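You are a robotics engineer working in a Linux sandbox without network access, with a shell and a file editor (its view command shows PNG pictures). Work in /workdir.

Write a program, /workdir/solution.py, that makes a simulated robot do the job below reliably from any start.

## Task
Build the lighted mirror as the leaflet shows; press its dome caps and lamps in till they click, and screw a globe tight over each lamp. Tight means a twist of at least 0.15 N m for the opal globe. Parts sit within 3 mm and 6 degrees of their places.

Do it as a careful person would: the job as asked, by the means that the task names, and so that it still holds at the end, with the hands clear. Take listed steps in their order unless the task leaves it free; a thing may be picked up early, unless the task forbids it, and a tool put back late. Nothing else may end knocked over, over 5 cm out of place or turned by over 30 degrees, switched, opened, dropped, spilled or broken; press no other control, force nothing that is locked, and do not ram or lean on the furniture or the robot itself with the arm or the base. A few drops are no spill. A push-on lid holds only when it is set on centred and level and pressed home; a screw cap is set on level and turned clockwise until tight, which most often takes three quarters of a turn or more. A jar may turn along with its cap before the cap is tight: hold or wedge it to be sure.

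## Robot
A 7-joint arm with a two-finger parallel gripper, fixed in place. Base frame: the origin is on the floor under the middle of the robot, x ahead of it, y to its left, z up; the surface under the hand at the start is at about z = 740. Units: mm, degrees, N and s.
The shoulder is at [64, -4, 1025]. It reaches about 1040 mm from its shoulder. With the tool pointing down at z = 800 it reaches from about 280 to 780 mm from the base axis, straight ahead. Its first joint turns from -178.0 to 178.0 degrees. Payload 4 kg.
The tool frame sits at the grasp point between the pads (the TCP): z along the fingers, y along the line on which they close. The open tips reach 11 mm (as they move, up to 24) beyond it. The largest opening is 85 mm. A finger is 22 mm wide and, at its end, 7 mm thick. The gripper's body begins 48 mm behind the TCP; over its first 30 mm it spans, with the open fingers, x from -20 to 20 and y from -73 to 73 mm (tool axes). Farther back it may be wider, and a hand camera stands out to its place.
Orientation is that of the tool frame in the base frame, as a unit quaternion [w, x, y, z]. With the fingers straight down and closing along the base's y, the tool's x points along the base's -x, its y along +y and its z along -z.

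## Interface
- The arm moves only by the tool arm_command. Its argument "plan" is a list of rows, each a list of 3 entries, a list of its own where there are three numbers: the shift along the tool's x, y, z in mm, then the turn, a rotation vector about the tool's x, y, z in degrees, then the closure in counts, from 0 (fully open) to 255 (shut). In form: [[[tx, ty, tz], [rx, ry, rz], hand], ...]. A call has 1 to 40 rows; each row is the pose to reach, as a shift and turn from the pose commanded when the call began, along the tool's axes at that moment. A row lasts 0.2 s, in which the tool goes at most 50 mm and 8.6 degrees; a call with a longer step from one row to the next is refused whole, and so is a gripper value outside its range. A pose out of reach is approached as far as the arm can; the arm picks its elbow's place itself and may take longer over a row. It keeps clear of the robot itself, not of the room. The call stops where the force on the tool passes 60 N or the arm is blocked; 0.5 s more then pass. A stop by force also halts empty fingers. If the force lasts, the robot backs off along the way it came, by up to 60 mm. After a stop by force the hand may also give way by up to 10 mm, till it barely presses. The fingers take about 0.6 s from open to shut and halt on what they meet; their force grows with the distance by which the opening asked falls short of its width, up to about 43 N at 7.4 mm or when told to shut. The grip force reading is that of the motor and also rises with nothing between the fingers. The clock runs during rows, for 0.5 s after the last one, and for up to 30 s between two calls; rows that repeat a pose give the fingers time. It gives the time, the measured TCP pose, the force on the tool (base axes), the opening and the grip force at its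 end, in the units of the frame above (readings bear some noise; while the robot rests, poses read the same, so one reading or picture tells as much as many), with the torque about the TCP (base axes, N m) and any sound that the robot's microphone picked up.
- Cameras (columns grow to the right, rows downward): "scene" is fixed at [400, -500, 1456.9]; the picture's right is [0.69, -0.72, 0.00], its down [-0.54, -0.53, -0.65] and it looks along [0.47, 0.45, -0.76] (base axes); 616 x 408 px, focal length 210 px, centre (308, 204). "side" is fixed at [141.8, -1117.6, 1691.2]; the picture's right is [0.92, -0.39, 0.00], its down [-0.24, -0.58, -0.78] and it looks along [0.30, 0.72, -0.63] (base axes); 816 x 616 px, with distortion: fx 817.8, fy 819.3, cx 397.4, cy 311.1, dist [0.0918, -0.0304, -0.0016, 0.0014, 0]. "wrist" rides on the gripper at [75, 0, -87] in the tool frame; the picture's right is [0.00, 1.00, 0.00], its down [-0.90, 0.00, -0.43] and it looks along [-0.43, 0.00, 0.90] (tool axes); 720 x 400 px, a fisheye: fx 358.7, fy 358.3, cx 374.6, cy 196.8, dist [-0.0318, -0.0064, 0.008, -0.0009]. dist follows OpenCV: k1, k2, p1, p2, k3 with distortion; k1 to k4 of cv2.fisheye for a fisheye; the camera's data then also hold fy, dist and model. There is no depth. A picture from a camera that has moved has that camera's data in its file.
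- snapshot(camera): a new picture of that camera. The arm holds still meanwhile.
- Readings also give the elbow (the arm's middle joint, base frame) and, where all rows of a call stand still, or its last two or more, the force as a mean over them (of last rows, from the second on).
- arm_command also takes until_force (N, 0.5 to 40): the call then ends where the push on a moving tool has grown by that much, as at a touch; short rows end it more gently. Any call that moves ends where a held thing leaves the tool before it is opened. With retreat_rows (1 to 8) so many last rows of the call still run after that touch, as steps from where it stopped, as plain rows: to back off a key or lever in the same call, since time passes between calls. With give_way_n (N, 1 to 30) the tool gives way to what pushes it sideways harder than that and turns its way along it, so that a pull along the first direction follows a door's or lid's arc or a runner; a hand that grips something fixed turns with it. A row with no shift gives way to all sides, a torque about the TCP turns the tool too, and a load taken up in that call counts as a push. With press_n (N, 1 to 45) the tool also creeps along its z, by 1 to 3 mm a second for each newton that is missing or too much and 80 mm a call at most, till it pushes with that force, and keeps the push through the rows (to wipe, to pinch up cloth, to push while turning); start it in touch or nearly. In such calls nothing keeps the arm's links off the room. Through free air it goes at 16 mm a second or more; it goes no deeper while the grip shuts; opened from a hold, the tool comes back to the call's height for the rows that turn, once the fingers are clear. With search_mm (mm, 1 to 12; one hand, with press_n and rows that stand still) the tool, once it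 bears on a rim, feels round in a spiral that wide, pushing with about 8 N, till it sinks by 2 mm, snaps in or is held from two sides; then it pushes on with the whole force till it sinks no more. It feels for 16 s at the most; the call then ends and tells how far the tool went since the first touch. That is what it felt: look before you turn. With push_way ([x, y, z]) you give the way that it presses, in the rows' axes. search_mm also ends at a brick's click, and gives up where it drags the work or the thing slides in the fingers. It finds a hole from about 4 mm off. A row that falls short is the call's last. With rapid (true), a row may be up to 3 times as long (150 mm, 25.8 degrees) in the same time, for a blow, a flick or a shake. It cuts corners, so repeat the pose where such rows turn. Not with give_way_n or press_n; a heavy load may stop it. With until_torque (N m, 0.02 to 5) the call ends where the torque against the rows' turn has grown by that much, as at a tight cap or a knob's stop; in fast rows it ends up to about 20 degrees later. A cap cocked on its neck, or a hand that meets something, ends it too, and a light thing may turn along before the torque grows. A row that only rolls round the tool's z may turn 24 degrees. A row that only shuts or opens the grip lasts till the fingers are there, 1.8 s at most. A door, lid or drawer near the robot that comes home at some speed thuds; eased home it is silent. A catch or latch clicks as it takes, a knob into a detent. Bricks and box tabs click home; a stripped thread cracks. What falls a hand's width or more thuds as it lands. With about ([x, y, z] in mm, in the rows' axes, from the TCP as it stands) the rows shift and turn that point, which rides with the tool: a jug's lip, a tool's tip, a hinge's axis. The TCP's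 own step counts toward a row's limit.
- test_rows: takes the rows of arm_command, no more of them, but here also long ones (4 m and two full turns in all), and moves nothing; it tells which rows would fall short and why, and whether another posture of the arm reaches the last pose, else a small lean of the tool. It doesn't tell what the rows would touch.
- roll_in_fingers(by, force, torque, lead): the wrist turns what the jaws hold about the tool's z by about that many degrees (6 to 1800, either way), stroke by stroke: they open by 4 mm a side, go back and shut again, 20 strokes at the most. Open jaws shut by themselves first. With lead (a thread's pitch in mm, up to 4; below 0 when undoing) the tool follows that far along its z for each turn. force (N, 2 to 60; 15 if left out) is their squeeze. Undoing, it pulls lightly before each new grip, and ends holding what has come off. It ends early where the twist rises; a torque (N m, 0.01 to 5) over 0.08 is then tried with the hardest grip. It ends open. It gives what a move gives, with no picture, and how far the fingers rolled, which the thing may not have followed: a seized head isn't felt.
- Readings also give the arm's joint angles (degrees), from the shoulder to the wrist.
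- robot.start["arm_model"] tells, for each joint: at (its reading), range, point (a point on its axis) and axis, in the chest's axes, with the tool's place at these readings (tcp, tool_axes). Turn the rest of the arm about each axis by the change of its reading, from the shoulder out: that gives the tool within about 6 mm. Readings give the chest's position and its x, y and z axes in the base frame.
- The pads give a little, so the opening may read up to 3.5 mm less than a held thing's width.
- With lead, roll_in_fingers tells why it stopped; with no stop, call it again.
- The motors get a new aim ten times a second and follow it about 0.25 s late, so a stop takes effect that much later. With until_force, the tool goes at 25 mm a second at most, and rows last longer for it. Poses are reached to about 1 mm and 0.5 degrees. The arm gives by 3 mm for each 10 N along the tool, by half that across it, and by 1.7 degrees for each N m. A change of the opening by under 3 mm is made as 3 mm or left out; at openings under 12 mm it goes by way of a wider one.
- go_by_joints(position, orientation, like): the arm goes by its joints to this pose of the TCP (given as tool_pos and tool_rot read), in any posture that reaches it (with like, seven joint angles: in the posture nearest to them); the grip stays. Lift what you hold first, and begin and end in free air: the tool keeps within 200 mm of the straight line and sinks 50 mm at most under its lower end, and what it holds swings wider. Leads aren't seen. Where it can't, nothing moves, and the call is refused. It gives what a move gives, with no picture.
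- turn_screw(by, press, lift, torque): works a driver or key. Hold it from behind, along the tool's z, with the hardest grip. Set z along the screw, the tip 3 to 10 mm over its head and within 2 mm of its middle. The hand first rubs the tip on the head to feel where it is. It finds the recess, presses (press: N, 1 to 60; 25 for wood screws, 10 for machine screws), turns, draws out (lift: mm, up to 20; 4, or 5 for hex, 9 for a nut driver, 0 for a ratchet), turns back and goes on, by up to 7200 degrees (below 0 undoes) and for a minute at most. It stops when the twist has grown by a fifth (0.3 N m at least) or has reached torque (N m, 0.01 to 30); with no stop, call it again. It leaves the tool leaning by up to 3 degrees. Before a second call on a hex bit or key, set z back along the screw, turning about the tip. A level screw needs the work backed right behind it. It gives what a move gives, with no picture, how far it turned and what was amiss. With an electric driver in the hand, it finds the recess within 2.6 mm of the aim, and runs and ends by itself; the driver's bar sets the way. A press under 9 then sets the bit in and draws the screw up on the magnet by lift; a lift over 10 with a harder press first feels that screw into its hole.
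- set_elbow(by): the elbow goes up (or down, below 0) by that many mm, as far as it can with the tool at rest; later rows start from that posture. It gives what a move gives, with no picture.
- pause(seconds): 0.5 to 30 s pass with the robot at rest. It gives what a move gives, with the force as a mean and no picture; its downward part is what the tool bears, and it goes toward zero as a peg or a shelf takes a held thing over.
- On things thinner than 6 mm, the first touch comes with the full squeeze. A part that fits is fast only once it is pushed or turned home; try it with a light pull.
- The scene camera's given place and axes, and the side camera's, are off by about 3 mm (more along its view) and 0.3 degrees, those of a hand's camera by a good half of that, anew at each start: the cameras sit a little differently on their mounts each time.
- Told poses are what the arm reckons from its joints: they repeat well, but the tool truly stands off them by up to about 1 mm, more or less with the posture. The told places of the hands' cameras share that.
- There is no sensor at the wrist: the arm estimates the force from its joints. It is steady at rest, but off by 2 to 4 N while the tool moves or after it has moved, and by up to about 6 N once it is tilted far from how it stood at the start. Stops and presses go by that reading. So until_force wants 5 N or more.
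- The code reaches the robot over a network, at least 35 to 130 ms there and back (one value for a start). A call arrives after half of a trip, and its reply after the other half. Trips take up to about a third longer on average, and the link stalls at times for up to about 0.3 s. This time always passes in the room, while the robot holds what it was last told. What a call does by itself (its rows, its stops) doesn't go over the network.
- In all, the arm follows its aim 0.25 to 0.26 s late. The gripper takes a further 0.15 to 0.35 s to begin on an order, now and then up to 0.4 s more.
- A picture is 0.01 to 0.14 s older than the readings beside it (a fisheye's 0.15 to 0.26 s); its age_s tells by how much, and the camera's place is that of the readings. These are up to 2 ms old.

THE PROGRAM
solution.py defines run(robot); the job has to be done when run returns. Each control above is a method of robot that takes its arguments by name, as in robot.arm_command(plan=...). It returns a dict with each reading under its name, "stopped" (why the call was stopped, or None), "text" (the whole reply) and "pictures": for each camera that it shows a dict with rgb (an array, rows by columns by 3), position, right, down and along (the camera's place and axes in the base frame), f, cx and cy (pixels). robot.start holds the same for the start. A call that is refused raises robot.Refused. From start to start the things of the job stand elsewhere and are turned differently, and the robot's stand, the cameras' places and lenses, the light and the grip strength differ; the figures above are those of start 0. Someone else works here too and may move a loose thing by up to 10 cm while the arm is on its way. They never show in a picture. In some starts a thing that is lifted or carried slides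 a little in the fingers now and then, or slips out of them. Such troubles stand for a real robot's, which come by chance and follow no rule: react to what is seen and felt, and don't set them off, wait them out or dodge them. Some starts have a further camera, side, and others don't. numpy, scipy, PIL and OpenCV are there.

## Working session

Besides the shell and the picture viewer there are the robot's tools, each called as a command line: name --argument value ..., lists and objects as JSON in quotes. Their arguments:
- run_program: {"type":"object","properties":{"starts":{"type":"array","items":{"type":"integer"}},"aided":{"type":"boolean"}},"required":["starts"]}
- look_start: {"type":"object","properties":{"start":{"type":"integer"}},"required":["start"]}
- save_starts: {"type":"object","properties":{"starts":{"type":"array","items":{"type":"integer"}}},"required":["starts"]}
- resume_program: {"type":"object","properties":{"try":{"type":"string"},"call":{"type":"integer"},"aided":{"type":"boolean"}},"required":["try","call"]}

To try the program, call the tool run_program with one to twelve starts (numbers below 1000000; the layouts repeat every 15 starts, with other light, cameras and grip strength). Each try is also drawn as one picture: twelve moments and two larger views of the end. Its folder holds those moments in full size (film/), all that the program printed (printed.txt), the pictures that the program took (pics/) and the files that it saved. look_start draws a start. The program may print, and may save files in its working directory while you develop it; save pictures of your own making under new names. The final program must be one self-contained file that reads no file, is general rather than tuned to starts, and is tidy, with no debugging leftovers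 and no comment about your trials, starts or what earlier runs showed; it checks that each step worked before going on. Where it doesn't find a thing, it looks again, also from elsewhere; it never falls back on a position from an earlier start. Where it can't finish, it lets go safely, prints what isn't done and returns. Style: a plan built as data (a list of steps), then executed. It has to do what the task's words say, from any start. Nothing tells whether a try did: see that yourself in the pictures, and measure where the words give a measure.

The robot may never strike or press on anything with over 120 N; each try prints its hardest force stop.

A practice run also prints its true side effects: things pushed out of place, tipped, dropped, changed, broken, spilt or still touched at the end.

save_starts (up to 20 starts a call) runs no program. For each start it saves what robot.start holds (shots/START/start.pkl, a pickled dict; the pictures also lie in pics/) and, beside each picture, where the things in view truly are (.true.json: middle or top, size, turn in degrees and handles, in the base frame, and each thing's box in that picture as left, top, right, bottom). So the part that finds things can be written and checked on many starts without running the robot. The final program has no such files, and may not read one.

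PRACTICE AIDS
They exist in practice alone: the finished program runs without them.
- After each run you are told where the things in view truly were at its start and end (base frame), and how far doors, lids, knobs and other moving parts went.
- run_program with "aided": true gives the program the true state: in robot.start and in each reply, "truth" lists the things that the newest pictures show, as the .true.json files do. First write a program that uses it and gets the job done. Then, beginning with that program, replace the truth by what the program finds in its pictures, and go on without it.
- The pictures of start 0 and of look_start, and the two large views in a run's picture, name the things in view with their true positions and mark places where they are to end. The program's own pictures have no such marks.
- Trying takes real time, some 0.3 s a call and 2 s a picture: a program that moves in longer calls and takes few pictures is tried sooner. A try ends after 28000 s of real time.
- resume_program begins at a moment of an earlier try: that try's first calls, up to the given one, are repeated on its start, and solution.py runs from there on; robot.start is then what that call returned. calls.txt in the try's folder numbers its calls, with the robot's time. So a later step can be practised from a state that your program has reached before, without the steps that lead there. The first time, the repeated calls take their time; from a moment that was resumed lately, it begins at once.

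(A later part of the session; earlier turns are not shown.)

```bash
cd /workdir && cat src/55_planner.py
```

```text
# ---------------------------------------------------------------- choosing grasps, places and ways

STAGING_COST = 3.0      # of putting a part down to take it anew
RAKE_LENGTH = 25.0
CORE = box((-3, 0, 3), (-3, 0, 3), (-3, 0, 3))


@dataclass
class Hold:
    """A thing in the hand: its pose in the tool's axes, its points there, and its width between the pads."""
    kind: Kind
    pose: np.ndarray
    width: float

    @property
    def points(self):
        return apply(self.pose, PANE_POINTS if self.kind is None else self.kind.points[::3])

    @property
    def square(self):
        """Whether the pads bear on its sides, so that pitching the hand tilts it."""
        return abs(self.pose[1, 2]) < 0.15

    @property
    def pitch(self):
        """The hand's pitch at which it stands upright."""
        return math.degrees(math.atan2(self.pose[0, 2], -self.pose[2, 2]))

    @property
    def ready(self):
        return self.square and self.kind.pitches[0] <= self.pitch <= self.kind.pitches[1]

    def best_rest(self, pitch_now):
        """The number of the handiest rest in which it can be put down, and the hand's pitch for that."""
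        if self.square:
            for number, tilt in enumerate(self.kind.rests):
                pitch = min(wrap(self.pitch + tilt), wrap(self.pitch - tilt), key=lambda p: abs(p - 8))
                if PITCHES[0] - 3 <= pitch <= PITCHES[-1] + 3:
                    return number, pitch
        return len(self.kind.rests) - 1, pitch_now

    def drop(self, pitch):
        """How far it hangs over the table when the finger tips touch."""
        turn, tips = hand_turn(0, pitch), box((-PAD_HALF, PAD_HALF), (0,), (tip_of(self.width),))
        return max(0.0, apply(turn, self.points)[:, 2].min() - apply(turn, tips)[:, 2].min())


@dataclass
class Choice:
    """A pose for the tool, with what goes with it."""
    cost: float
    tool: np.ndarray = None
    opening: float = None
    hold: Hold = None
    place: tuple = None


NO_CHOICE = Choice(math.inf)


class Planner:
    def __init__(self, arm, table):
        self.arm, self.table = arm, table
        self.random = np.random.default_rng(0)
        self.whim = 0.0     # grows after a failure, so that the next choice is another

    def effort(self, poses):
        """The cost of poses for the arm."""
        strain = self.arm.strain(poses)
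        return np.where(strain > 1.02, np.inf, 1.5 * strain ** 3) + self.whim * self.random.random(np.shape(strain))

    def viewpoints(self, centre, relief):
        """Two poses from which the camera sees a point closely, from different sides."""
        side = bearing(centre - self.arm.shoulder)
        options = list(itertools.product((190, 260), (0, -40, 40, -80, 80), (0, 15, 30, 45, 60), (0, -45, 45, -90, 90)))
        poses = np.array([self.arm.aimed(centre, distance, side + turn, pitch) @ shift(-25, across, 0)
                          for distance, turn, pitch, across in options])
        eyes = (poses @ self.arm.camera.mount)[:, :3, 3]
        costs = self.effort(poses) + [abs(angle_between(eye - centre, UP) - 30) / 25 + distance / 90 + abs(turn) / 200
                                      + 5 * (not relief.shows(eye, centre))
                                      for eye, (distance, turn, _, _) in zip(eyes, options)]
        costs[relief.hand_lack(poses, 85, 12) > -15] = np.inf
        first = costs.argmin()
        costs += [abs(angle_between(eye - centre, eyes[first] - centre) - 55) / 20
                  + norm(turn_of(pose.T @ poses[first])) / 100 for eye, pose in zip(eyes, poses)]
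        if np.isinf(costs.min()):
            raise Trouble("no way to look at a part")
        return poses[first], poses[costs.argmin()]

    # -- grasps

    def grasp(self, part, relief, to_use=True, limit=math.inf):
        """The best way to take a part: to put it in, or else to put it down so that it then can be."""
        kind, options = part.kind, []
        if part.tilt < 10 or part.tilt > 170:
            turns = range(0, 360, 15)
        elif kind is GLOBE:
            turns = range(0, 360, 30)
        else:
            turns = [0, 180] + [side + skew for side in (90, -90) for skew in (0, -10, 10, -20, 20)]
        for turn_by, pitch in itertools.product(turns, PITCHES):
            heading = bearing(part.pose[:3, 2]) + turn_by
            turn = hand_turn(heading, pitch)
            hold = Hold(kind, turn.T @ part.pose, np.ptp(part.points @ turn[:3, 1]))
            cost = self.effort(shift(*part.centre + 8 * UP - 15 * turn[:3, 2]) @ turn)
            if not hold.square:
                cost += 1.5 + abs(wrap(turn_by - 90, 180)) / 10 * (kind is not GLOBE)
            if hold.ready and to_use:
                cost += abs(hold.pitch + 30 * (kind is LAMP)) / (150 if kind is LAMP else 30)
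            else:
                cost += STAGING_COST * (1 + hold.best_rest(pitch)[0]) + abs(pitch) / 200
            options.append((float(cost), heading, pitch, hold))
        best = Choice(limit)
        for cost, heading, pitch, hold in sorted(options, key=lambda option: option[0]):
            if cost >= best.cost:
                break
            choice = self.fit_fingers(part, heading, pitch, hold, relief, hold.ready and to_use)
            choice.cost += cost
            if choice.cost < best.cost and hold.ready and to_use:
                choice.cost += min(self.seating(choice.hold, relief).cost, STAGING_COST + 1)
            best = min(best, choice, key=lambda c: c.cost)
        return best

    def fit_fingers(self, part, heading, pitch, hold, relief, ready):
        """Tries the fingers at some places along a part, each as low as the things round it allow."""
        kind, turn, width = part.kind, hand_turn(heading, pitch), hold.width
        ahead, side, tip = rot_z(heading)[:3, 0], turn[:3, 1], tip_of(width)
        sin, cos = math.sin(math.radians(pitch)), math.cos(math.radians(pitch))
        contacts = apply(part.pose, kind.contacts) if hold.square or kind is GLOBE else part.centre + CORE
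        middle, spread = contacts.mean(0), part.points @ side
        middle = middle + side * ((spread.min() + spread.max()) / 2 - middle @ side)
        offsets = np.arange(-12, 12.1, 3 if kind is GLOBE else 1.5)
        poses = np.array([shift(*(middle + ahead * (11 * sin + offset) - 13 * cos * UP - tip * turn[:3, 2])) @ turn
                          for offset in offsets])

        def grip_at(lifts):
            local = (contacts - (poses[:, :3, 3] + lifts[:, None] * UP)[:, None]) @ turn[:3, :3]
            depth = np.minimum(PAD_HALF - np.abs(local[..., 0]), tip - local[..., 2])
            return np.clip(depth, 0, 1).mean(1), np.clip(depth / 4, 0, 1).mean(1)

        axis, corners = part.pose[:3, 2], apply(turn, box((-PAD_HALF, PAD_HALF), (0,), (tip,)))
        bare = (corners @ axis).min() + (poses[:, :3, 3] - part.pose[:3, 3]) @ axis
        lowest = np.maximum(relief.lack(poses, hand_points(round(width))[0], 0) + 0.8, 0)
        if ready and part.tilt < 10:
            lowest = np.maximum(lowest, kind.bare + 0.1 - bare)
        least = 0.9 if kind is GLOBE else 0.4 if hold.square else 0.6
        best = Choice(math.inf)
        for gap, penalty in ((18, 0.0), (10, 0.2), (5, 0.6)):
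            if penalty >= best.cost or grip_at(lowest)[0].max() < least:
                break
            lifts, safe_lifts = (np.maximum(relief.hand_lack(poses, width + gap, margin) + 1.3, lowest)
                                 for margin in (2, 6))
            share, firm = grip_at(lifts)
            costs = np.where(share < least, np.inf, penalty + 1.5 * (1 - firm) + 2 * (share - grip_at(safe_lifts)[0]))
            costs[ready & (bare + lifts * axis[2] < kind.bare)] = np.inf
            for i in np.argsort(costs):
                if costs[i] >= best.cost:
                    break
                tool = raised(poses[i], lifts[i])
                held = Hold(kind, inverse(tool) @ part.pose, width)
                cost = costs[i] + (0 if ready else (held.drop(held.best_rest(pitch)[1]) / 4) ** 2)
                if cost < best.cost:
                    best = Choice(cost, tool, width + gap, held)
        return best

    def seating(self, hold, relief):
        """The best free pin or socket for a held part, and the way round to put it in."""
        kind = hold.kind
        places = [at for at in (PINS if kind is CAP else SOCKETS) if (kind, at) not in self.table.seated]
        if kind is GLOBE:
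            places = [at for at in places if (LAMP, at) in self.table.seated]
        if not places:
            return NO_CHOICE
        options = list(itertools.product(places, 90 + np.arange(kind.spins) * 360 / kind.spins))
        to_tool = inverse(hold.pose)
        poses = np.array([self.table.frame @ flat_pose(*at, SEAT_HEIGHT, spin) @ to_tool for at, spin in options])
        costs = self.effort(poses) + [0.25 * places.index(at) for at, _ in options]
        if kind is GLOBE:       # the wrist is to start wound back, so that its first stroke is long
            costs += [abs(wrap(bearing(pose[:3, 0]) - bearing(self.arm.wrist_of(pose)) - 110)) / 15 for pose in poses]
            costs -= min(costs.min(), 2)
        best = NO_CHOICE
        for i in np.argsort(costs):
            if costs[i] >= best.cost:
                break
            tight, wide = (relief.hand_lack(poses[i:i + 1], hold.width + 9, margin)[0] for margin in (0, 4))
            cost = costs[i] + 0.8 * (wide > 0.5)
            if tight < (0.5 if kind is CAP else -1.5) and cost < best.cost:
                best = Choice(cost, poses[i], place=options[i])
        return best

    def resting_place(self, hold, to_use, away_from):
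        """Where to put a held part down, so that it can be taken again in a better way."""
        table, chart, kind = self.table, self.table.chart, hold.kind
        relief = table.relief()
        spots = chart.ground[10::20, 10::20].reshape(-1, 3)
        spots = spots[chart.at(table.inland, spots)]
        lowest = chart.at(cv2.erode(relief.heights, disc(22)), spots)
        flat = (relief.at(spots, 44) < lowest + 1) & (lowest < chart.level + 1)
        spots = np.column_stack([spots[:, :2], lowest])[flat]
        costs = (np.abs(np.linalg.norm((spots - self.arm.shoulder)[:, :2], axis=1) - 480) / 150
                 + np.linalg.norm(spots - away_from, axis=1) / 1500
                 + np.linalg.norm(spots - table.frame[:3, 3], axis=1) / 300 + (relief.at(spots, 90) - spots[:, 2]) / 60
                 + 3 * (np.linalg.norm(spots - away_from, axis=1) < 100) * (not to_use)
                 + self.whim * self.random.random(len(spots)))
        pitch = hold.best_rest(math.degrees(math.asin(self.arm.aim[2, 0])))[1]
        best = NO_CHOICE
        for count, i in enumerate(np.argsort(costs)[:60]):
            if count >= 4 and best.cost < costs[i] + 12:
                break
            for heading in range(0, 360, 30):
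                turn = hand_turn(heading, pitch)
                points = apply(turn, hold.points)
                tool = shift(*(spots[i] - [*points[:, :2].mean(0), points[:, 2].min()])) @ turn
                lying, tool = Part(kind, tool @ hold.pose), raised(tool, hold.drop(pitch))
                cost = costs[i] + self.effort(tool)
                if cost < best.cost and relief.hand_lack(tool[None], hold.width + 14, 8)[0] < 1.5:
                    cost += self.grasp(lying, relief, limit=min(best.cost - cost, 12)).cost if to_use else 0
                    best = min(best, Choice(cost, tool, hold=Hold(kind, inverse(tool) @ lying.pose, hold.width)),
                               key=lambda c: c.cost)
        if best is NO_CHOICE:
            raise Trouble("no free place on the table")
        return best

    def raking(self, part):
        """Where the shut finger tips can bear on a part's top, and where they drag it so that it can be gripped."""
        relief, top = self.table.relief(part), part.points[:, 2].max()
        turns = [hand_turn(heading, pitch) for heading in range(0, 360, 30) for pitch in (0, 15, 30)]
        tips = box((-PAD_HALF + 3, PAD_HALF - 3), (0,), (tip_of(0),))
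        touches = [apply(turn, tips[:1] if turn[2, 0] else tips).mean(0) for turn in turns]
        poses = np.array([shift(*part.centre[:2], top) @ shift(*-touch) @ turn for touch, turn in zip(touches, turns)])
        costs = self.effort(poses) + poses[:, 2, 0] + np.where(relief.hand_lack(poses, 0, 1) > 0.5, np.inf, 0)
        best = NO_CHOICE
        for angle in range(0, 360, 30):
            way = apply(rot_z(angle), (RAKE_LENGTH, 0, 0))
            moved = Part(part.kind, shift(*way) @ part.pose)
            fall = moved.points[:, 2].min() - relief.at(moved.points).max()
            if fall < -2 or not self.table.chart.at(self.table.inland, moved.centre):
                continue
            total = costs + np.where(relief.hand_lack(shift(*way) @ poses, 0, 3) > 0.5, np.inf, 0)
            moved.pose = raised(moved.pose, -fall)
            cost = total.min() + (relief.at(moved.points, 14).mean() - moved.points[:, 2].min()) / 3
            if cost < best.cost:
                cost += self.grasp(moved, relief, to_use=False, limit=10).cost
                best = min(best, Choice(cost, poses[total.argmin()], place=way), key=lambda c: c.cost)
        if best is NO_CHOICE:
            raise Trouble(f"no room for the fingers round the {part.kind.name}")
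        return best

    # -- ways

    def route(self, goal, hold):
        """Corners of a way to goal: up, across at a height that clears everything, and down."""
        arm, relief, start = self.arm, self.table.relief(), self.arm.aim
        middle = (start[:3, 3] + goal[:3, 3]) / 2
        hub = apply(self.table.frame, (-90, apply(inverse(self.table.frame), middle)[1], 130))
        vias = [[shift(*point) @ hand_turn(bearing(point - arm.shoulder) + turn, pitch)]
                for point in (middle, hub) for turn, pitch in ((0, 10), (-70, 0), (70, 0))]
        width, found = max(arm.width, 85 - arm.closure / 3), []
        for via in [[]] + vias:
            stops = [start] + via + [goal]
            poses = np.array([start] + [p for a, b in zip(stops, stops[1:]) for p in arm.path(a, b, 14.0)])
            lack = relief.hand_lack(poses, width, 8)
            if hold is not None:
                lack = np.maximum(lack, relief.lack(poses, hold.points, 8))
            if lack.max() > -12:
                level = (poses[:, 2, 3] + lack).max() + 18
                poses[:, 2, 3] = np.maximum(poses[:, 2, 3], level)
                stops = [start] + [raised(stop, max(level - stop[2, 3], 0)) for stop in stops] + [goal]
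            strain = arm.strain(np.array([arm.eased(pose, FULL_SPAN - 10) for pose in poses[::2]]))
            length = sum(norm(a[:3, 3] - b[:3, 3]) for a, b in zip(stops, stops[1:]))
            excess = max(strain.max() - max(strain[0], strain[-1], 0.95), 0)
            found.append((length + 60 * len(via) + 1500 * excess, stops))
            if not via and excess == 0 and length < norm(start[:3, 3] - goal[:3, 3]) + 160:
                break
        stops = min(found, key=lambda option: option[0])[1]
        corners = [b for a, b in zip(stops, stops[1:-1]) if not np.allclose(a, b) and not np.allclose(b, goal)]
        return [arm.eased(corner, FULL_SPAN - 10) for corner in corners] + [goal]
```

```bash
cd /workdir && cat src/60_job.py
```

```text
# ---------------------------------------------------------------- the job

COUNTS = {CAP: len(PINS), LAMP: len(SOCKETS), GLOBE: len(SOCKETS)}
ATTEMPTS = 8
WRIST_SWING = 140.0     # how far the last joint turns either way in a stroke


class Builder:
    def __init__(self, robot):
        self.arm = Arm(robot)
        self.table = self.planner = self.hold = self.pane_source = None
        self.surveys = 0
        self.wound = 0.0    # how far the globe in the hand is screwed on

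    def travel(self, goal, *then):
        """Goes to goal over everything, in a posture from which the poses in then can be reached too."""
        arm = self.arm
        arm.lift_elbow()
        corners = self.planner.route(goal, self.hold)
        if arm.awkward or not arm.reaches(*corners, *then):
            self.straighten()
            corners = self.planner.route(goal, self.hold)
            if not arm.reaches(*corners, *then):
                raise Trouble("a pose is out of reach")
        arm.move(*corners)

    def straighten(self):
        """Takes the arm back to its plain posture, high over the near edge of the table."""
        arm = self.arm
        side = bearing(arm.aim[:3, 3] - arm.shoulder)
        point = arm.shoulder * [1, 1, 0] + apply(rot_z(side), (440, 0, self.table.chart.level + 260))
        lifted = raised(arm.aim, max(self.table.chart.level + 150 - arm.aim[2, 3], 0))
        arm.follow(arm.path(arm.aim, arm.eased(lifted, FULL_SPAN - 20)))
        drawn_in = arm.eased(shift(*point - lifted[:3, 3]) @ lifted, FULL_SPAN - 20)
        if arm.reaches(drawn_in):
            arm.follow(arm.path(arm.aim, drawn_in))
        arm.lift_elbow()
        arm.go_by_joints(shift(*point) @ hand_turn(side, 10))

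    # -- looking

    def find_frame(self):
        """Looks round the robot until the frame is in sight."""
        arm, views = self.arm, []
        first = bearing(arm.pose[:3, 3] - arm.shoulder)
        arm.closure = 0
        for side in sorted(range(-90, 91, 30), key=lambda side: abs(side - first / 3)):
            point = arm.shoulder * [1, 1, 0] + apply(rot_z(side), (480, 0, TABLE_GUESS))
            arm.go_by_joints(arm.aimed(point, 440, side, 25))
            arm.stay()
            views.append(arm.look())
            arm.camera.wood = wood_colour(views[-1:])
            frame = spot_frame([View(arm.camera, v.rgb, v.tool, v.width) for v in views], arm.shoulder)
            if frame is not None:
                self.table = Table(frame)
                self.planner = Planner(arm, self.table)
                return
        raise Trouble("the frame is nowhere to be seen")

    def survey(self):
        """Takes pictures of the whole table, each time from other places, and reads them."""
        arm, table, views = self.arm, self.table, []
        dx, dy = ((0, 0), (40, 60), (70, -60), (20, 110))[self.surveys % 4]
        arm.closure = 0
        for row, (x, pitch) in enumerate(((-300, 5), (-100, 20), (140, 40))):
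            for y in (400, 130, -130, -400)[::(-1) ** row]:
                point = apply(table.chart.origin, (x + dx, y + dy, 0))
                poses = [arm.aimed(point, 400, bearing(point - arm.shoulder), p) for p in range(pitch, 70, 5)]
                pose = next((p for p in poses if arm.strain(p) < 0.7), poses[-1])
                if self.surveys:
                    self.travel(pose)
                else:
                    arm.move(pose)
                if abs(arm.joints[2]) > 35 and not views:
                    arm.go_by_joints(pose)
                views.append(arm.look())
        if not self.surveys:
            calibrate(views)
            arm.camera.wood = wood_colour(views)
        self.surveys += 1
        table.read(views, {kind: count - sum(k is kind for k, _ in table.seated) for kind, count in COUNTS.items()})

    def inspect(self, part):
        """Measures a loose part from close by."""
        views = []
        self.arm.closure = 0
        for pose in self.planner.viewpoints(part.centre, self.table.relief(part)):
            self.travel(pose)
            views.append(self.arm.look())
        seen = self.table.measure_again(part, views)
        if seen.likeness < 0.5:
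            raise Trouble(f"the {part.kind.name} is not where it was")
        part.pose, part.likeness = self.table.grounded(seen), seen.likeness

    def look_at_hold(self):
        """Corrects the held part's pose by a picture."""
        view, hold = self.arm.look(), self.hold
        part = Part(hold.kind, view.tool @ hold.pose)
        if hold.kind.give:
            seen = refine(view, part, part.axes(view.tool[:3, 1]), hold.kind.give)
            if seen.likeness > 0.5:
                hold.pose = inverse(view.tool) @ seen.pose

    def check_hold(self):
        if abs(self.arm.width - self.hold.width) > 5:
            raise Trouble("what the hand held has slipped out")

    # -- taking and putting down

    def choose(self, kind):
        """The part of this kind that is surest and easiest to take; one that has fallen on the frame goes first."""
        parts = [part for part in self.table.loose if part.kind is kind]
        if not parts:
            raise Trouble(f"no {kind.name} in sight")
        return min(parts, key=lambda part: self.planner.grasp(part, self.table.relief(part), limit=9).cost
                   + 20 * max(0.7 - part.likeness, 0)
                   - 8 * (self.table.on_frame(part.centre) and not self.planner.whim))

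    def take(self, part, to_use):
        """Grips a loose part and lifts it; returns False where the fingers have no room for that."""
        arm, kind = self.arm, part.kind
        self.inspect(part)
        grasp = self.planner.grasp(part, self.table.relief(part), to_use)
        if grasp.tool is None:
            return False
        arm.closure = closure_for(grasp.opening)
        self.travel(raised(grasp.tool, 50 if kind is GLOBE else 40), grasp.tool)
        view = self.table.uncluttered([arm.look()], part.centre)[0]
        seen = refine(view, part, shift(*part.centre), (3, 3, 0, 0, 0, 0))
        if seen.likeness < 0.35 or norm(seen.centre - part.centre) > 6:
            raise Trouble(f"the {kind.name} is not where it was")
        tool = shift(*seen.centre - part.centre) @ grasp.tool
        arm.move(raised(tool, 30))
        if arm.lower(tool, 0) > 4.5:
            raise Trouble(f"the fingers met something beside the {kind.name}")
        if arm.stopped:
            arm.rise(1.3)
        self.hold = grasp.hold
        self.hold.pose[[0, 2], 3] = (inverse(arm.pose) @ seen.pose)[[0, 2], 3]
        self.grip()
        self.table.loose.remove(part)
        arm.rise(45)
        self.check_hold()
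        self.look_at_hold()
        return True

    def make_room(self, part):
        """Takes a neighbour out of the way, or else drags the part itself into the open."""
        arm, table, planner = self.arm, self.table, self.planner
        if planner.grasp(part, table.relief(*table.loose)).tool is not None:
            for other in sorted(table.loose, key=lambda other: norm(other.centre - part.centre))[1:4]:
                if self.take(other, to_use=False):
                    self.put_down(to_use=False)
                    return
        rake = planner.raking(part)
        arm.closure = closure_for(0)
        self.travel(raised(rake.tool, 30), rake.tool)
        arm.lower(rake.tool, 3, force=5)
        arm.follow(arm.path(arm.aim, shift(*rake.place - 0.5 * UP) @ arm.aim, 3.0), until_force=20)
        arm.rise(40)
        part.pose = shift(*0.7 * rake.place) @ part.pose

    def put_down(self, to_use):
        """Sets the held part on a free place of the table."""
        arm, kind = self.arm, self.hold.kind
        place = self.planner.resting_place(self.hold, to_use, arm.aim[:3, 3])
        self.travel(raised(place.tool, 30), place.tool)
        arm.lower(place.tool, 6)
        arm.rise(0.6)
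        self.let_go(14)
        part = Part(kind, place.tool @ place.hold.pose)
        self.table.loose.append(part)
        arm.rise(50)
        return part

    def grip(self):
        self.arm.grip(self.hold.width)
        self.check_hold()

    def let_go(self, gap):
        width, self.hold, self.wound = self.hold.width, None, 0.0
        self.arm.open(width + gap)

    def fetch(self, kind):
        """Ends with a part of this kind in the hand, held so that it can be put in."""
        part = self.choose(kind)
        for _ in range(7):
            if not self.take(part, to_use=True):
                self.make_room(part)
            elif self.hold.ready and self.planner.seating(self.hold, self.table.relief()).tool is not None:
                return
            else:
                part = self.put_down(to_use=True)
        raise Trouble(f"could not get a good hold of a {kind.name}")

    # -- putting in

    def present(self):
        """Brings the held part just over a free pin or socket. Gives that place and the tool's pose when it is home."""
        arm, table, hold = self.arm, self.table, self.hold
        for _ in range(3):
            seating = self.planner.seating(hold, table.relief()) if hold.ready else NO_CHOICE
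            if seating.tool is None:
                break
            self.travel(raised(seating.tool, hold.kind.hover), seating.tool)
            self.check_hold()
            frame = self.follow_frame(arm.look())
            at, spin = seating.place
            seat = levelled(frame @ flat_pose(*at, SEAT_HEIGHT, spin))
            tool = seat @ inverse(hold.pose)
            change = inverse(seating.tool) @ tool
            if norm(change[:3, 3]) < 4 and norm(turn_of(change)) < 6:
                arm.move(raised(tool, hold.kind.hover - 8), step=10)
                tool = shift(*(tool[:3, 3] - arm.pose[:3, 3]) * [0.5, 0.5, 0]) @ tool
                return (hold.kind, at), flat_pose(*at, SEAT_HEIGHT, spin), tool
        raise Trouble(f"the {hold.kind.name} does not sit right in the hand")

    def engage(self, tool, entry):
        """Lowers the held thing onto its pin or into its socket. Gives its height over its seat."""
        arm = self.arm
        height = arm.lower(tool, 2, gently=entry + 4)
        for width in (3, 5):
            if height < entry - 3:
                break
            arm.search(10, width)
            height = arm.pose[2, 3] - tool[2, 3]
            if norm(arm.pose[:2, 3] - tool[:2, 3]) > 6:
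                raise Trouble("the hand has slid off the place")
        return height

    def press_in(self, kind):
        """A cap or lamp: onto its place, and pressed until it clicks."""
        arm = self.arm
        self.fetch(kind)
        place, seat, tool = self.present()
        clicks = arm.clicks
        if self.engage(tool, kind.entry) > kind.entry - 2 and arm.clicks == clicks:
            raise Trouble(f"the {kind.name} does not go in")
        for force in (26, 38):
            if arm.clicks == clicks:
                arm.press(force)
        if arm.clicks == clicks:
            raise Trouble(f"the {kind.name} did not click")
        self.let_go(9)
        self.table.seated[place] = seat
        arm.rise(45)

    def screw_on(self, kind):
        """A globe: over a lamp, and turned clockwise until it is tight."""
        arm = self.arm
        self.fetch(kind)
        place, seat, tool = self.present()
        if arm.lower(raised(tool, kind.entry), 6) > 4:
            raise Trouble("the globe does not go over the lamp")
        self.check_hold()
        axis, stalls = (tool @ self.hold.pose)[:3, 3], 0
        while stalls < 3 or self.wound < THREAD_ANGLE - 60:
            if stalls > 5:
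                raise Trouble("the globe jams")
            if self.wound > THREAD_ANGLE + 900:
                raise Trouble("the globe does not get tight")
            if arm.joints[6] < 40 - WRIST_SWING:
                self.wind_back(axis)
            angle = self.twist(axis, arm.joints[6] + WRIST_SWING)
            self.wound += max(angle, 0)
            stalls = (stalls * (angle < 25) + 1) * bool(arm.stopped)
        self.check_hold()
        self.let_go(9)
        self.table.seated[place] = seat
        arm.rise(45)

    def wind_back(self, axis):
        """Takes a new grip on the globe, with the wrist turned back for another stroke."""
        arm = self.arm
        arm.open(self.hold.width + 9)
        centred = shift(*axis[:2] - arm.aim[:2, 3], 1) @ arm.aim
        self.hold.pose[:2, 3] = 0
        arm.follow(arm.path(arm.aim, centred, 3.0), rest=0)
        arm.roll(arm.joints[6] - WRIST_SWING)
        arm.lift_elbow()
        self.grip()

    def twist(self, axis, angle):
        """Turns the held globe clockwise along its thread, with a light push, until it resists. Gives the angle."""
        arm, start, before = self.arm, self.arm.aim, self.arm.joints[6]
        poses = [raised(turned_at(start, rot_z(-a), axis), -1 - THREAD_PITCH * a / 360)
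                 for a in np.linspace(0, angle, math.ceil(angle / 8.2) + 1)[1:]]
        if not arm.follow(poses, rest=1, until_torque=0.3) and "torque" not in arm.stopped:
            raise Trouble(f"the arm {arm.stopped}")
        rolled = before - arm.joints[6]
        return rolled + wrap(bearing(start[:3, 0]) - bearing(arm.pose[:3, 0]) - rolled)

    def lay_pane(self, _):
        """The pane: by its boss onto the frame's four pins, the boss toward the switch."""
        arm, table = self.arm, self.table
        seat = shift(0, 0, FRAME_TOP)
        grip = min((shift(BOSS_AT, 0, 28) @ hand_turn(heading) for heading in (90, -90)),
                   key=lambda grip: arm.strain(np.array([table.pane @ grip, table.frame @ seat @ grip])).max())
        arm.closure = 0
        self.travel(raised(table.frame @ seat @ grip, 65))
        self.follow_frame(arm.look())
        self.take_pane(grip)
        target = table.frame @ seat
        self.travel(raised(target @ inverse(self.hold.pose), 30))
        self.check_hold()
        view = arm.look()
        pane, fit = table.fit_pane([view], view.tool @ self.hold.pose)
        if fit < 0.3:
            raise Trouble("the pane has shifted in the hand")
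        tool = target @ inverse(pane) @ view.tool
        arm.move(raised(tool, 20), step=8)
        self.engage(tool, PIN_TOP - FRAME_TOP)
        if not arm.stopped and arm.pose[2, 3] > tool[2, 3] + 1:
            arm.lower(tool, 2)
        if arm.pose[2, 3] > tool[2, 3] + 5:
            raise Trouble("the pane does not go onto the pins")
        self.let_go(16)
        table.pane, table.pane_home = target, True
        arm.closure = 0
        arm.rise(70)
        view = arm.look()
        self.follow_frame(view)
        pane, fit = table.fit_pane([view], table.pane)
        off = inverse(table.pane) @ pane
        if fit < 0.3 or norm(off[:3, 3]) > 3 or norm(turn_of(off)) > 2:
            table.pane_home = False
            raise Trouble("the pane does not lie in its place")

    def take_pane(self, grip):
        arm, table = self.arm, self.table
        self.travel(raised(table.pane @ grip, 60), table.pane @ grip)
        pane, fit = table.fit_pane([arm.look()], table.pane)
        if fit < 0.4:
            raise Trouble("the pane is not where it was")
        self.pane_source = pane @ grip
        arm.closure = closure_for(2 * BOSS_RADIUS + 16)
        arm.move(raised(self.pane_source, 28))
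        if arm.lower(self.pane_source, 0) > 4:
            raise Trouble("the fingers met something over the pane")
        self.hold = Hold(None, inverse(grip), 2 * BOSS_RADIUS)
        self.hold.pose[2, 3] = (inverse(arm.pose) @ pane)[2, 3]
        self.grip()
        table.pane = None
        arm.rise(30, step=8)

    def follow_frame(self, view):
        """Corrects the frame's place by a close picture."""
        held = [] if self.hold is None else [apply(view.tool, self.hold.points)]
        frame, fit = self.table.fit_frame([view], held)
        if fit < 0.35:
            raise Trouble("the frame is not where it was")
        self.table.move_frame(frame)
        return frame

    # -- carrying out steps

    def recover(self):
        """Frees the hand after a failure."""
        arm = self.arm
        if self.wound:
            angle, self.wound = min(self.wound, THREAD_ANGLE) + 360, 0.0
            arm.unscrew(angle)
            arm.grip(self.hold.width)
        if self.hold is None or abs(arm.width - self.hold.width) > 5:
            self.hold = None
            arm.open(arm.width + 8)
            arm.rise(50)
        elif self.hold.kind is None:
            arm.rise(25)
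            self.travel(raised(self.pane_source, 30))
            arm.lower(self.pane_source, 8)
            self.let_go(16)
            arm.rise(50)
        else:
            arm.rise(40)
            self.put_down(to_use=True)

    def carry_out(self, action, kind):
        """Does one step, looking at the whole table anew after each failure."""
        for attempt in range(ATTEMPTS):
            try:
                if self.table is None:
                    self.find_frame()
                if attempt or not self.surveys:
                    self.survey()
                self.planner.whim = 0.8 * max(attempt - 1, 0)
                action(self, kind)
                return True
            except (Trouble, self.arm.robot.Refused) as trouble:
                print(f"Trouble: {trouble}.")
            for _ in range(3):
                try:
                    self.recover()
                    break
                except (Trouble, self.arm.robot.Refused) as trouble:
                    print(f"Trouble: {trouble}.")
        return False


PLAN = ([("lay the pane on the pins", Builder.lay_pane, None)]
        + [(f"press in dome cap {n + 1}", Builder.press_in, CAP) for n in range(COUNTS[CAP])]
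        + [(f"press in lamp {n + 1}", Builder.press_in, LAMP) for n in range(COUNTS[LAMP])]
        + [(f"screw on globe {n + 1}", Builder.screw_on, GLOBE) for n in range(COUNTS[GLOBE])])


def run(robot):
    builder = Builder(robot)
    for number, (_, action, kind) in enumerate(PLAN):
        if not builder.carry_out(action, kind):
            print("Not done: " + "; ".join(name for name, _, _ in PLAN[number:]) + ".")
            return
    builder.arm.rise(100)
    print("The mirror is built.")
```

```bash
cd /workdir && cat src/35_table.py
```

```text
# ---------------------------------------------------------------- the table seen from above

def nearness(tints, tint, radius):
    """1 where tints are this tint, falling to 0 beyond radius."""
    return np.clip(1.5 - np.linalg.norm(tints[..., :2] - np.float32(tint), axis=-1) / radius, 0, 1)


def whiteness(tints):
    return nearness(tints, WHITE, 0.12) * np.clip((tints[..., 2] - 0.55) / 0.2, 0, 1)


def woodness(tints):
    return nearness(tints, (0, 0), 0.1) * (tints[..., 2] > 0)


def spots_of(kind, chart, tints, region, count):
    """The cells of a chart at which its tints best show a lone spot of this kind's colour and size."""
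    if kind is CAP:
        return chart.blobs(np.clip(-tints[..., 1] / 0.3, 0, 1) * region, 8, count)
    if kind is LAMP:
        return chart.blobs(cv2.morphologyEx(whiteness(tints), cv2.MORPH_CLOSE, disc(2)) * region, 9, count)
    return chart.blobs(whiteness(tints) * region, 20, count)


class Chart:
    """A grid laid on the table."""

    def __init__(self, origin, xs, ys, cell):
        self.origin, self.low, self.cell = origin, np.array([xs[0], ys[0]]), cell
        self.to_local = inverse(origin)
        self.level = origin[2, 3]
        xy = np.dstack(np.meshgrid(np.arange(*xs, cell), np.arange(*ys, cell), indexing="ij"))
        self.shape = xy.shape[:2]
        self.ground = apply(origin, np.dstack([xy, np.zeros(self.shape)]))

    def cells(self, points):
        return (apply(self.to_local, points)[..., :2] - self.low) / self.cell

    def at(self, layer, points):
        cells = np.clip(np.rint(self.cells(points)).astype(int), 0, np.subtract(self.shape, 1))
        return layer[cells[..., 0], cells[..., 1]]

    def footprint(self, points, margin=0):
        mask = np.zeros(self.shape, np.uint8)
        corners = np.round(self.cells(points)[:, ::-1] * 16).astype(np.int32)
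        cv2.fillConvexPoly(mask, cv2.convexHull(corners), 1, shift=4)
        return (cv2.dilate(mask, disc(round(margin / self.cell))) if margin else mask) > 0

    def mosaic(self, views, heights):
        """Tint and light at these heights over each cell, mostly from the steepest views; 0 where none shows it."""
        points = self.ground + UP * np.asarray(heights)[..., None]
        total, weights = 0, 0
        for view in views:
            pixels, rays = view.project(points), view.eye - points
            weight = np.maximum(rays[..., 2] / np.linalg.norm(rays, axis=-1), 0) ** 12 * sample(view.clear, pixels)
            total = total + sample(np.dstack([view.tint, view.light]), pixels) * weight[..., None]
            weights = weights + weight
        return (total / np.where(weights > 1e-5, weights, np.inf)[..., None]).astype(np.float32)

    def find_box(self, inside, outside, half, yaws, band=20, rim=10):
        """The box best filled by one layer along its edge and by another round it: its pose and a score up to 1."""
        def mean(layer, kernel):
            return cv2.filter2D(layer.astype(np.float32), -1, kernel / kernel.sum(), borderType=cv2.BORDER_CONSTANT)

        reach = math.ceil((math.hypot(*half) + rim) / self.cell)
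        x, y = np.mgrid[-reach:reach + 1, -reach:reach + 1] * self.cell
        found = []
        for yaw in yaws:
            cos, sin = math.cos(math.radians(yaw)), math.sin(math.radians(yaw))
            out = np.maximum(np.abs(x * cos + y * sin) - half[0], np.abs(y * cos - x * sin) - half[1])
            score = mean(inside, (out < 0) & (out > -band)) + mean(outside, (out > 0) & (out < rim)) - 1
            found.append((float(score.max()), yaw, np.unravel_index(score.argmax(), self.shape)))
        score, yaw, cell = max(found)
        return flat_pose(*self.ground[cell], bearing(self.origin[:3, 0]) + yaw), score

    def blobs(self, layer, radius, count):
        """The places where layer best shows a lone spot of this radius."""
        inner = cv2.GaussianBlur(layer.astype(np.float32), (0, 0), 0.6 * radius / self.cell)
        score = inner - 0.7 * cv2.GaussianBlur(inner, (0, 0), 1.5 * radius / self.cell)
        peaks = np.argwhere((score >= cv2.dilate(score, disc(round(radius / self.cell)))) & (score > 0.08))
        return sorted(map(tuple, peaks), key=lambda cell: -score[cell])[:count]


def levelled(pose, z=None):
    return flat_pose(*pose[:2, 3], pose[2, 3] if z is None else z, bearing(pose[:3, 0]))


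def nearest_views(views, point, count):
    return sorted((v for v in views if v.at(v.clear, [point])[0]), key=lambda v: norm(v.eye - point))[:count]


def spot_frame(views, shoulder):
    """Roughly where the frame lies, with x away from the robot; None if the pictures do not show it."""
    chart = Chart(shift(0, 0, TABLE_GUESS), (-100, 1100), (-900, 900), 4.0)
    pink = nearness(chart.mosaic(views, FRAME_TOP), PINK, 0.12)
    pose, score = chart.find_box(pink, 1 - pink, FRAME_HALF, range(-90, 90, 3), band=25, rim=14)
    if score < 0.45:
        return None
    return pose if np.dot(pose[:3, 0], pose[:3, 3] - shoulder) > 0 else pose @ rot_z(180)


class Table:
    """What is where on the table."""

    def __init__(self, frame):
        self.chart = Chart(levelled(frame), (-420, 480), (-740, 740), 2.0)
        self.frame = frame
        self.pane = self.board = self.ribs = self.rack = self.leaflet = self.inland = None
        self.pane_home = False
        self.loose, self.seated = [], {}
        self.clutter = np.zeros(self.chart.shape, np.float32)

    # -- heights

    def heap(self, bodies):
        """A chart of the heights of convex bodies, each taken as high as its top."""
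        heights = np.zeros(self.chart.shape, np.float32)
        for body in bodies:
            covered = self.chart.footprint(body)
            heights[covered] = np.maximum(heights[covered], body[:, 2].max() - self.chart.level)
        return heights

    def flat_things(self):
        things = [(self.frame, slab(FRAME_HALF, FRAME_TOP)), (self.pane, PANE_GLASS.points), (self.pane, PANE_BOSS),
                  (self.board, BOARD_EDGE.points), (self.rack, BOARD_EDGE.points + (RACK_TO_TRAY, 0, 0))]
        return [apply(pose, points) for pose, points in things if pose is not None]

    def fittings(self):
        things = [(self.rack, RACK_BODY.points), (self.frame, box((-118, -102), (-24, 24), (40,)))]
        things += [(self.frame, turned_shape((radius, top)) + (*at, 0))
                   for at in SOCKETS for radius, top in ((16.1, 24.2), (9.5, SOCKET_TOP))]
        things += [(self.ribs, slab(RIB_HALF, RIB_TOP) + (x, 0, 0)) for x in (-RIB_AT, RIB_AT)]
        things += [(self.rack, turned_shape((8.5, 14.5)) + (RACK_TO_TRAY + x, y, 0)) for x, y in PEGS]
        return [apply(pose, points) for pose, points in things if pose is not None]

    def floor(self):
        return self.heap(self.flat_things())

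    def seated_parts(self):
        return [Part(kind, self.frame @ pose) for (kind, _), pose in self.seated.items()]

    def relief(self, *but):
        """The heights of everything but these parts."""
        parts = [body for part in self.loose + self.seated_parts() if part not in but for body in part.bulk]
        return Relief(self.chart, np.maximum(self.heap(self.flat_things() + self.fittings() + parts), self.clutter))

    def grounded(self, part):
        """The part's pose with a small error in height taken out, so that it rests on what is under it."""
        gap = (part.points[:, 2] - self.chart.level - self.chart.at(self.floor(), part.points)).min()
        return raised(part.pose, -np.clip(gap, -2, 4) if gap < 7 else -1)

    def move_frame(self, frame):
        self.frame = levelled(frame, self.chart.level)
        if self.pane_home:
            self.pane = self.frame @ shift(0, 0, FRAME_TOP)

    def leaflet_bodies(self):
        """Points on the leaflet's foot plate and on the sheet that leans back from its front."""
        if self.leaflet is None:
            return []
        across = np.linspace(-LEAFLET_HALF, LEAFLET_HALF, 9)
        return [apply(self.leaflet, box(np.linspace(0, LEAFLET_FOOT, 9), across, (0,))),
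                apply(self.leaflet @ rot_y(LEAFLET_LEAN), box((0,), across, np.linspace(0, LEAFLET_LENGTH, 9)))]

    # -- reading the pictures

    def fit_frame(self, views, held=()):
        """The frame's pose in these pictures, and the share of its outline that fits."""
        covers = [part.points for part in self.seated_parts()] + list(held)
        pieces = [FRAME_BODY] + FRAME_RINGS + ([] if self.pane_home else [FRAME_PANEL])
        slack = np.array([4, 4, 2, 0.3, 0.3, 2])
        return fit_edges([view.without(covers) for view in views], pieces, self.frame, slack, (8, 4, 2, 2))

    def read(self, views, wanted):
        """Finds everything anew in pictures of the whole table; wanted tells how many parts of each kind lie loose."""
        chart = self.chart
        wood, high = woodness(chart.mosaic(views, 0)), chart.mosaic(views, 20)
        top = self.find_top(wood)
        self.read_frame(views, high)
        self.read_leaflet(views, wood, top & ~chart.footprint(apply(self.frame, slab(FRAME_HALF, 0)), 2))
        views = [view.without(self.leaflet_bodies()) for view in views]
        stand = self.leaflet_heights()
        if not self.pane_home:
            self.read_pane(views, high, top & (stand == 0))
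        self.read_rack(views, high, top & (stand == 0))
        floor = self.floor()
        near = chart.mosaic(views, floor + 7)
        cloth = self.cloth_heights(views, top & (near[..., 0] < CLOTH_RED))
        walls = ndimage.maximum_filter1d(top, 61, axis=0, origin=-30) == 0     # none on the robot's side
        self.inland = shrunk(top, 35)
        self.clutter = np.maximum.reduce([stand, cloth, 600.0 * walls]).astype(np.float32)
        free = shrunk(top, 8) & (near[..., 2] > 0) & (stand == 0) & (cloth < 20)
        covers = self.fittings() + ([] if self.pane_home else [apply(self.pane, PANE_GLASS.points)])
        free &= cv2.dilate(self.heap(covers), disc(1)) < 17
        self.read_parts(views, wanted, floor, free, near)
        free &= cv2.dilate(cloth, disc(6)) == 0
        for part in self.loose:
            free &= ~chart.footprint(part.points, 10)
        odd = free & (cv2.dilate(floor, disc(4)) < 12) & (nearness(near, (0, 0), 0.16) < 0.3)
        odd = cv2.morphologyEx(odd.astype(np.uint8), cv2.MORPH_OPEN, disc(2))
        self.clutter = np.maximum(self.clutter, odd * (floor + 22))

    @staticmethod
    def find_top(wood):
        labels, _ = ndimage.label(cv2.morphologyEx((wood > 0.5).astype(np.uint8), cv2.MORPH_OPEN, disc(4)))
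        sizes = np.bincount(labels.ravel())
        cells = np.argwhere((labels > 0) & (sizes[labels] > 0.15 * sizes[1:].max()))
        return cv2.fillConvexPoly(np.zeros(wood.shape, np.uint8), cv2.convexHull(cells[:, ::-1].copy()), 1) > 0

    def cloth_heights(self, views, blue):
        """How high the cloth can be: a point is on it only where no picture shows the wood behind it."""
        heights = np.zeros(self.chart.shape, np.float32)
        cells = np.argwhere(cv2.morphologyEx(blue.astype(np.uint8), cv2.MORPH_OPEN, disc(2)))
        if len(cells):
            area = tuple(slice(low, high + 1) for low, high in zip(cells.min(0), cells.max(0)))
            wood = [view.clear * (view.tint[..., 0] > CLOTH_RED / 2).astype(np.float32) for view in views]
            for level in range(5, 50, 5):
                points = self.chart.ground[area] + level * UP
                hidden = [sample(layer, view.project(points)) < 0.5 for view, layer in zip(views, wood)]
                heights[area][blue[area] & np.all(hidden, 0)] = level + 3
        return cv2.morphologyEx(heights, cv2.MORPH_OPEN, disc(1))

    def leaflet_heights(self):
        if self.leaflet is None:
            return np.zeros(self.chart.shape)
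        x, y, _ = np.moveaxis(apply(inverse(self.leaflet), self.chart.ground), -1, 0)
        lean = math.radians(LEAFLET_LEAN)
        heights = np.clip(x / math.tan(lean) + 5, 5, LEAFLET_LENGTH * math.cos(lean) + 5)
        return heights * ((x > -2) & (x < LEAFLET_FOOT) & (np.abs(y) < LEAFLET_HALF + 2))

    def read_leaflet(self, views, wood, region):
        """Finds the middle of the leaflet's front edge; x points back from there."""
        rough, score = self.chart.find_box((1 - wood) * region, wood, (50, LEAFLET_HALF), range(-12, 13), band=50)
        if score > 0.3:
            near = nearest_views([view for view in views if view.eye[2] > self.chart.level + 290], rough[:3, 3], 6)
            pose, _ = max((fit_edges(near, [LEAFLET_SHEET], rough @ shift(-50, y, 0),
                                     np.array([9, 9, 0.1, 0.02, 0.5, 3]), (9, 5, 3, 2)) for y in range(-36, 37, 12)),
                          key=lambda result: result[1])
            self.leaflet = levelled(pose, self.chart.level)

    def read_frame(self, views, tints):
        pink = nearness(tints, PINK, 0.12)
        rough, score = self.chart.find_box(pink, 1 - pink, FRAME_HALF, range(-40, 41, 2), band=25)
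        if score < 0.4:
            raise Trouble("the frame is not in sight")
        near = nearest_views(views, rough[:3, 3], 3)
        switch = box((-110,), (-16, -12, 12, 16), (FRAME_TOP,))
        self.frame = min((rough, rough @ rot_z(180)),
                         key=lambda pose: np.mean([v.at(v.rgb[..., RED], apply(pose, switch)) for v in near]))
        self.move_frame(self.fit_frame(near)[0])

    def read_pane(self, views, tints, region):
        """Finds the pane, on its board or on whatever else it may lie, and which way round its boss is."""
        chart = self.chart
        plain = np.maximum(woodness(tints), nearness(tints, PINK, 0.07))
        grey = (1 - plain) * (tints[..., 0] > CLOTH_RED) * region
        rough, score = chart.find_box(grey, plain, PANE_HALF, range(-90, 90, 3), band=40)
        if score < 0.3:
            raise Trouble("the pane is not in sight")
        near = nearest_views(views, rough[:3, 3], 3)
        fits = [self.fit_pane(near, raised(rough, z), 8) for z in (RIB_TOP, 0, BOARD_TOP, FRAME_TOP, PIN_TOP)]
        pane = max(fits, key=lambda result: result[1] + 0.1 * (result is fits[0]))[0]
        as_is, turned = (fit_edges(near, [BOSS_RIM], pose, np.repeat([0.3, 0.05], 3), (2,))[1]
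                         for pose in (pane, pane @ rot_z(180)))
        self.pane = pane @ rot_z(180 * (turned > as_is + 0.1))
        if self.ribs is None:
            self.ribs = levelled(self.pane, chart.level)
            guesses = [self.ribs @ shift(x, y, 0) for x in (-16, 0, 16) for y in range(-48, 49, 16)]
            pose, fit = max((fit_edges(near[:2], [BOARD_EDGE], guess, np.array([9, 9, 0.3, 0.05, 0.05, 3]), (9, 4, 2))
                             for guess in guesses), key=lambda result: result[1])
            self.board = levelled(pose, chart.level) if fit > 0.3 else None

    def read_rack(self, views, tints, region):
        chart = self.chart
        rough, score = chart.find_box(whiteness(tints) * region, woodness(tints), RACK_HALF, range(-30, 31, 2))
        if score > 0.35:
            pose, _ = fit_edges(nearest_views(views, rough[:3, 3], 3),
                                [RACK_BODY, Edged(BOARD_EDGE.points + (RACK_TO_TRAY, 0, 0), RED, 1)], rough,
                                np.array([4, 4, 0.5, 0.05, 0.05, 2]), (5, 3, 2))
            self.rack = levelled(pose, chart.level)

    @staticmethod
    def fit_pane(views, guess, slack=5.0):
        """The pane's pose and the share of its outline that fits. Height and tilt change only on good evidence."""
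        (flat, flat_fit), (free, free_fit) = (
            fit_edges(views, [PANE_GLASS], guess, np.array([slack, slack, dz, tilt, tilt, 3]), (14, 8, 4, 2, 2))
            for dz, tilt in ((0.02, 0.01), (slack, 2)))
        return (free, free_fit) if free_fit > flat_fit + 0.2 else (flat, flat_fit)

    def read_parts(self, views, wanted, floor, free, near):
        """Tries where parts were last seen and the spots in each kind's colour, and keeps what looks most like them."""
        chart, before, self.loose = self.chart, self.loose, []
        glass = chart.footprint(apply(self.pane, PANE_GLASS.points))
        for kind, tints in ((GLOBE, chart.mosaic(views, floor + 24)), (LAMP, near), (CAP, near)):
            relief, found = self.relief(), []
            for part in self.loose + self.seated_parts():
                free = free & ~chart.footprint(part.points, 4)
            cells = [cell for region, more in ((free & ~glass, 8), (free & glass, 3))
                     for cell in spots_of(kind, chart, tints, region, wanted[kind] + more)]
            centres = [part.centre for part in before if part.kind is kind and part.likeness > 0.7]
            centres += [chart.ground[cell] + UP * (floor[cell] + (24 if kind is GLOBE else 7)) for cell in cells]
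            if kind is GLOBE:
                centres += [apply(self.frame, (*at, SOCKET_TOP + 24)) for at in SOCKETS
                            if (LAMP, at) in self.seated and (GLOBE, at) not in self.seated]
            for centre in centres:
                sure = [part for part in found if part.likeness > 0.75]
                seeing = nearest_views([v for v in views if relief.shows(v.eye, centre + 7 * UP)], centre, 3)
                if not seeing or len(sure) >= wanted[kind] or any(norm(p.centre - centre) < 7 for p in sure):
                    continue
                part = measure(kind, self.uncluttered(seeing, centre), centre)
                part.likeness -= 0.15 * (len(seeing) == 1)
                if part.likeness > 0.35 and norm(part.centre - centre) < kind.radius and not self.taken(part):
                    found.append(part)
                    found = [p for p in found if not any(p.overlaps(q) and p.likeness < q.likeness for q in found)]
            self.loose += sorted(found, key=lambda part: -part.likeness)[:wanted[kind]]

    def on_frame(self, point):
        return bool(np.all(np.abs(apply(inverse(self.frame), point)[:2]) < FRAME_HALF))

    def taken(self, seen, but=None):
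        """Whether another part is known to be where this one is seen."""
        seated = [part for part in self.seated_parts() if part.kind is seen.kind or part.kind is GLOBE]
        return any(seen.overlaps(other) for other in self.loose + seated if other is not but)

    def measure_again(self, part, views):
        """The part as close pictures show it; where it fits badly, the spots of its colour near by are tried too."""
        views = self.uncluttered(views, part.centre)
        found = [measure(part.kind, views, part.centre)]
        if found[0].likeness < 0.8:
            chart = Chart(shift(*part.centre), (-50, 50), (-50, 50), 2.0)
            cells = spots_of(part.kind, chart, chart.mosaic(views, 0), 1, 2)
            found += [measure(part.kind, views, chart.ground[cell]) for cell in cells]
        return max(found, key=lambda seen: seen.likeness - self.taken(seen, but=part))

    def uncluttered(self, views, centre):
        """The views without the things that hide the part at centre or might be taken for a piece of it."""
        bodies = self.leaflet_bodies() + [part.points for part in self.loose + self.seated_parts()
                                          if part.kind is GLOBE and norm(part.centre - centre) > 22]
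        if self.rack is not None:
            bodies.append(apply(self.rack, dotted([RACK_BODY.points], 12)))
        views = [view.without(bodies) for view in views]
        for view in views:
            view.clear[ndimage.binary_dilation(view.tint[..., 0] < CLOTH_RED, iterations=2)] = 0
        if self.pane_home and self.on_frame(centre):
            views = [view.on_frame(apply(self.pane, PANE_GLASS.points)) for view in views]
        return views


class Relief:
    """The heights of things on the table, to keep the hand clear of them."""

    def __init__(self, chart, heights):
        self.chart, self.heights = chart, heights + np.float32(chart.level)
        self.grown = {0: self.heights}

    def at(self, points, margin=0):
        """The height of the highest thing within margin of each point."""
        cells = round(margin / self.chart.cell)
        if cells not in self.grown:
            self.grown[cells] = cv2.dilate(self.heights, disc(cells))
        return self.chart.at(self.grown[cells], points)

    def shows(self, eye, point):
        """Whether nothing stands between the eye and a small thing."""
        ray = point + (eye - point) * np.linspace(0.03, 1, 80)[:, None]
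        return bool(np.all(ray[:, 2] > self.at(ray) - 3))

    def lack(self, poses, points, margin):
        """By how much each pose would have to rise for these points of it to clear everything."""
        placed = points @ poses[:, :3, :3].transpose(0, 2, 1) + poses[:, None, :3, 3]
        return (self.at(placed, margin) - placed[..., 2]).max(1)

    def hand_lack(self, poses, width, margin):
        tips, rest = hand_points(round(width))
        return np.maximum(self.lack(poses, tips, margin), self.lack(poses, rest, margin + 4) + 3)
```

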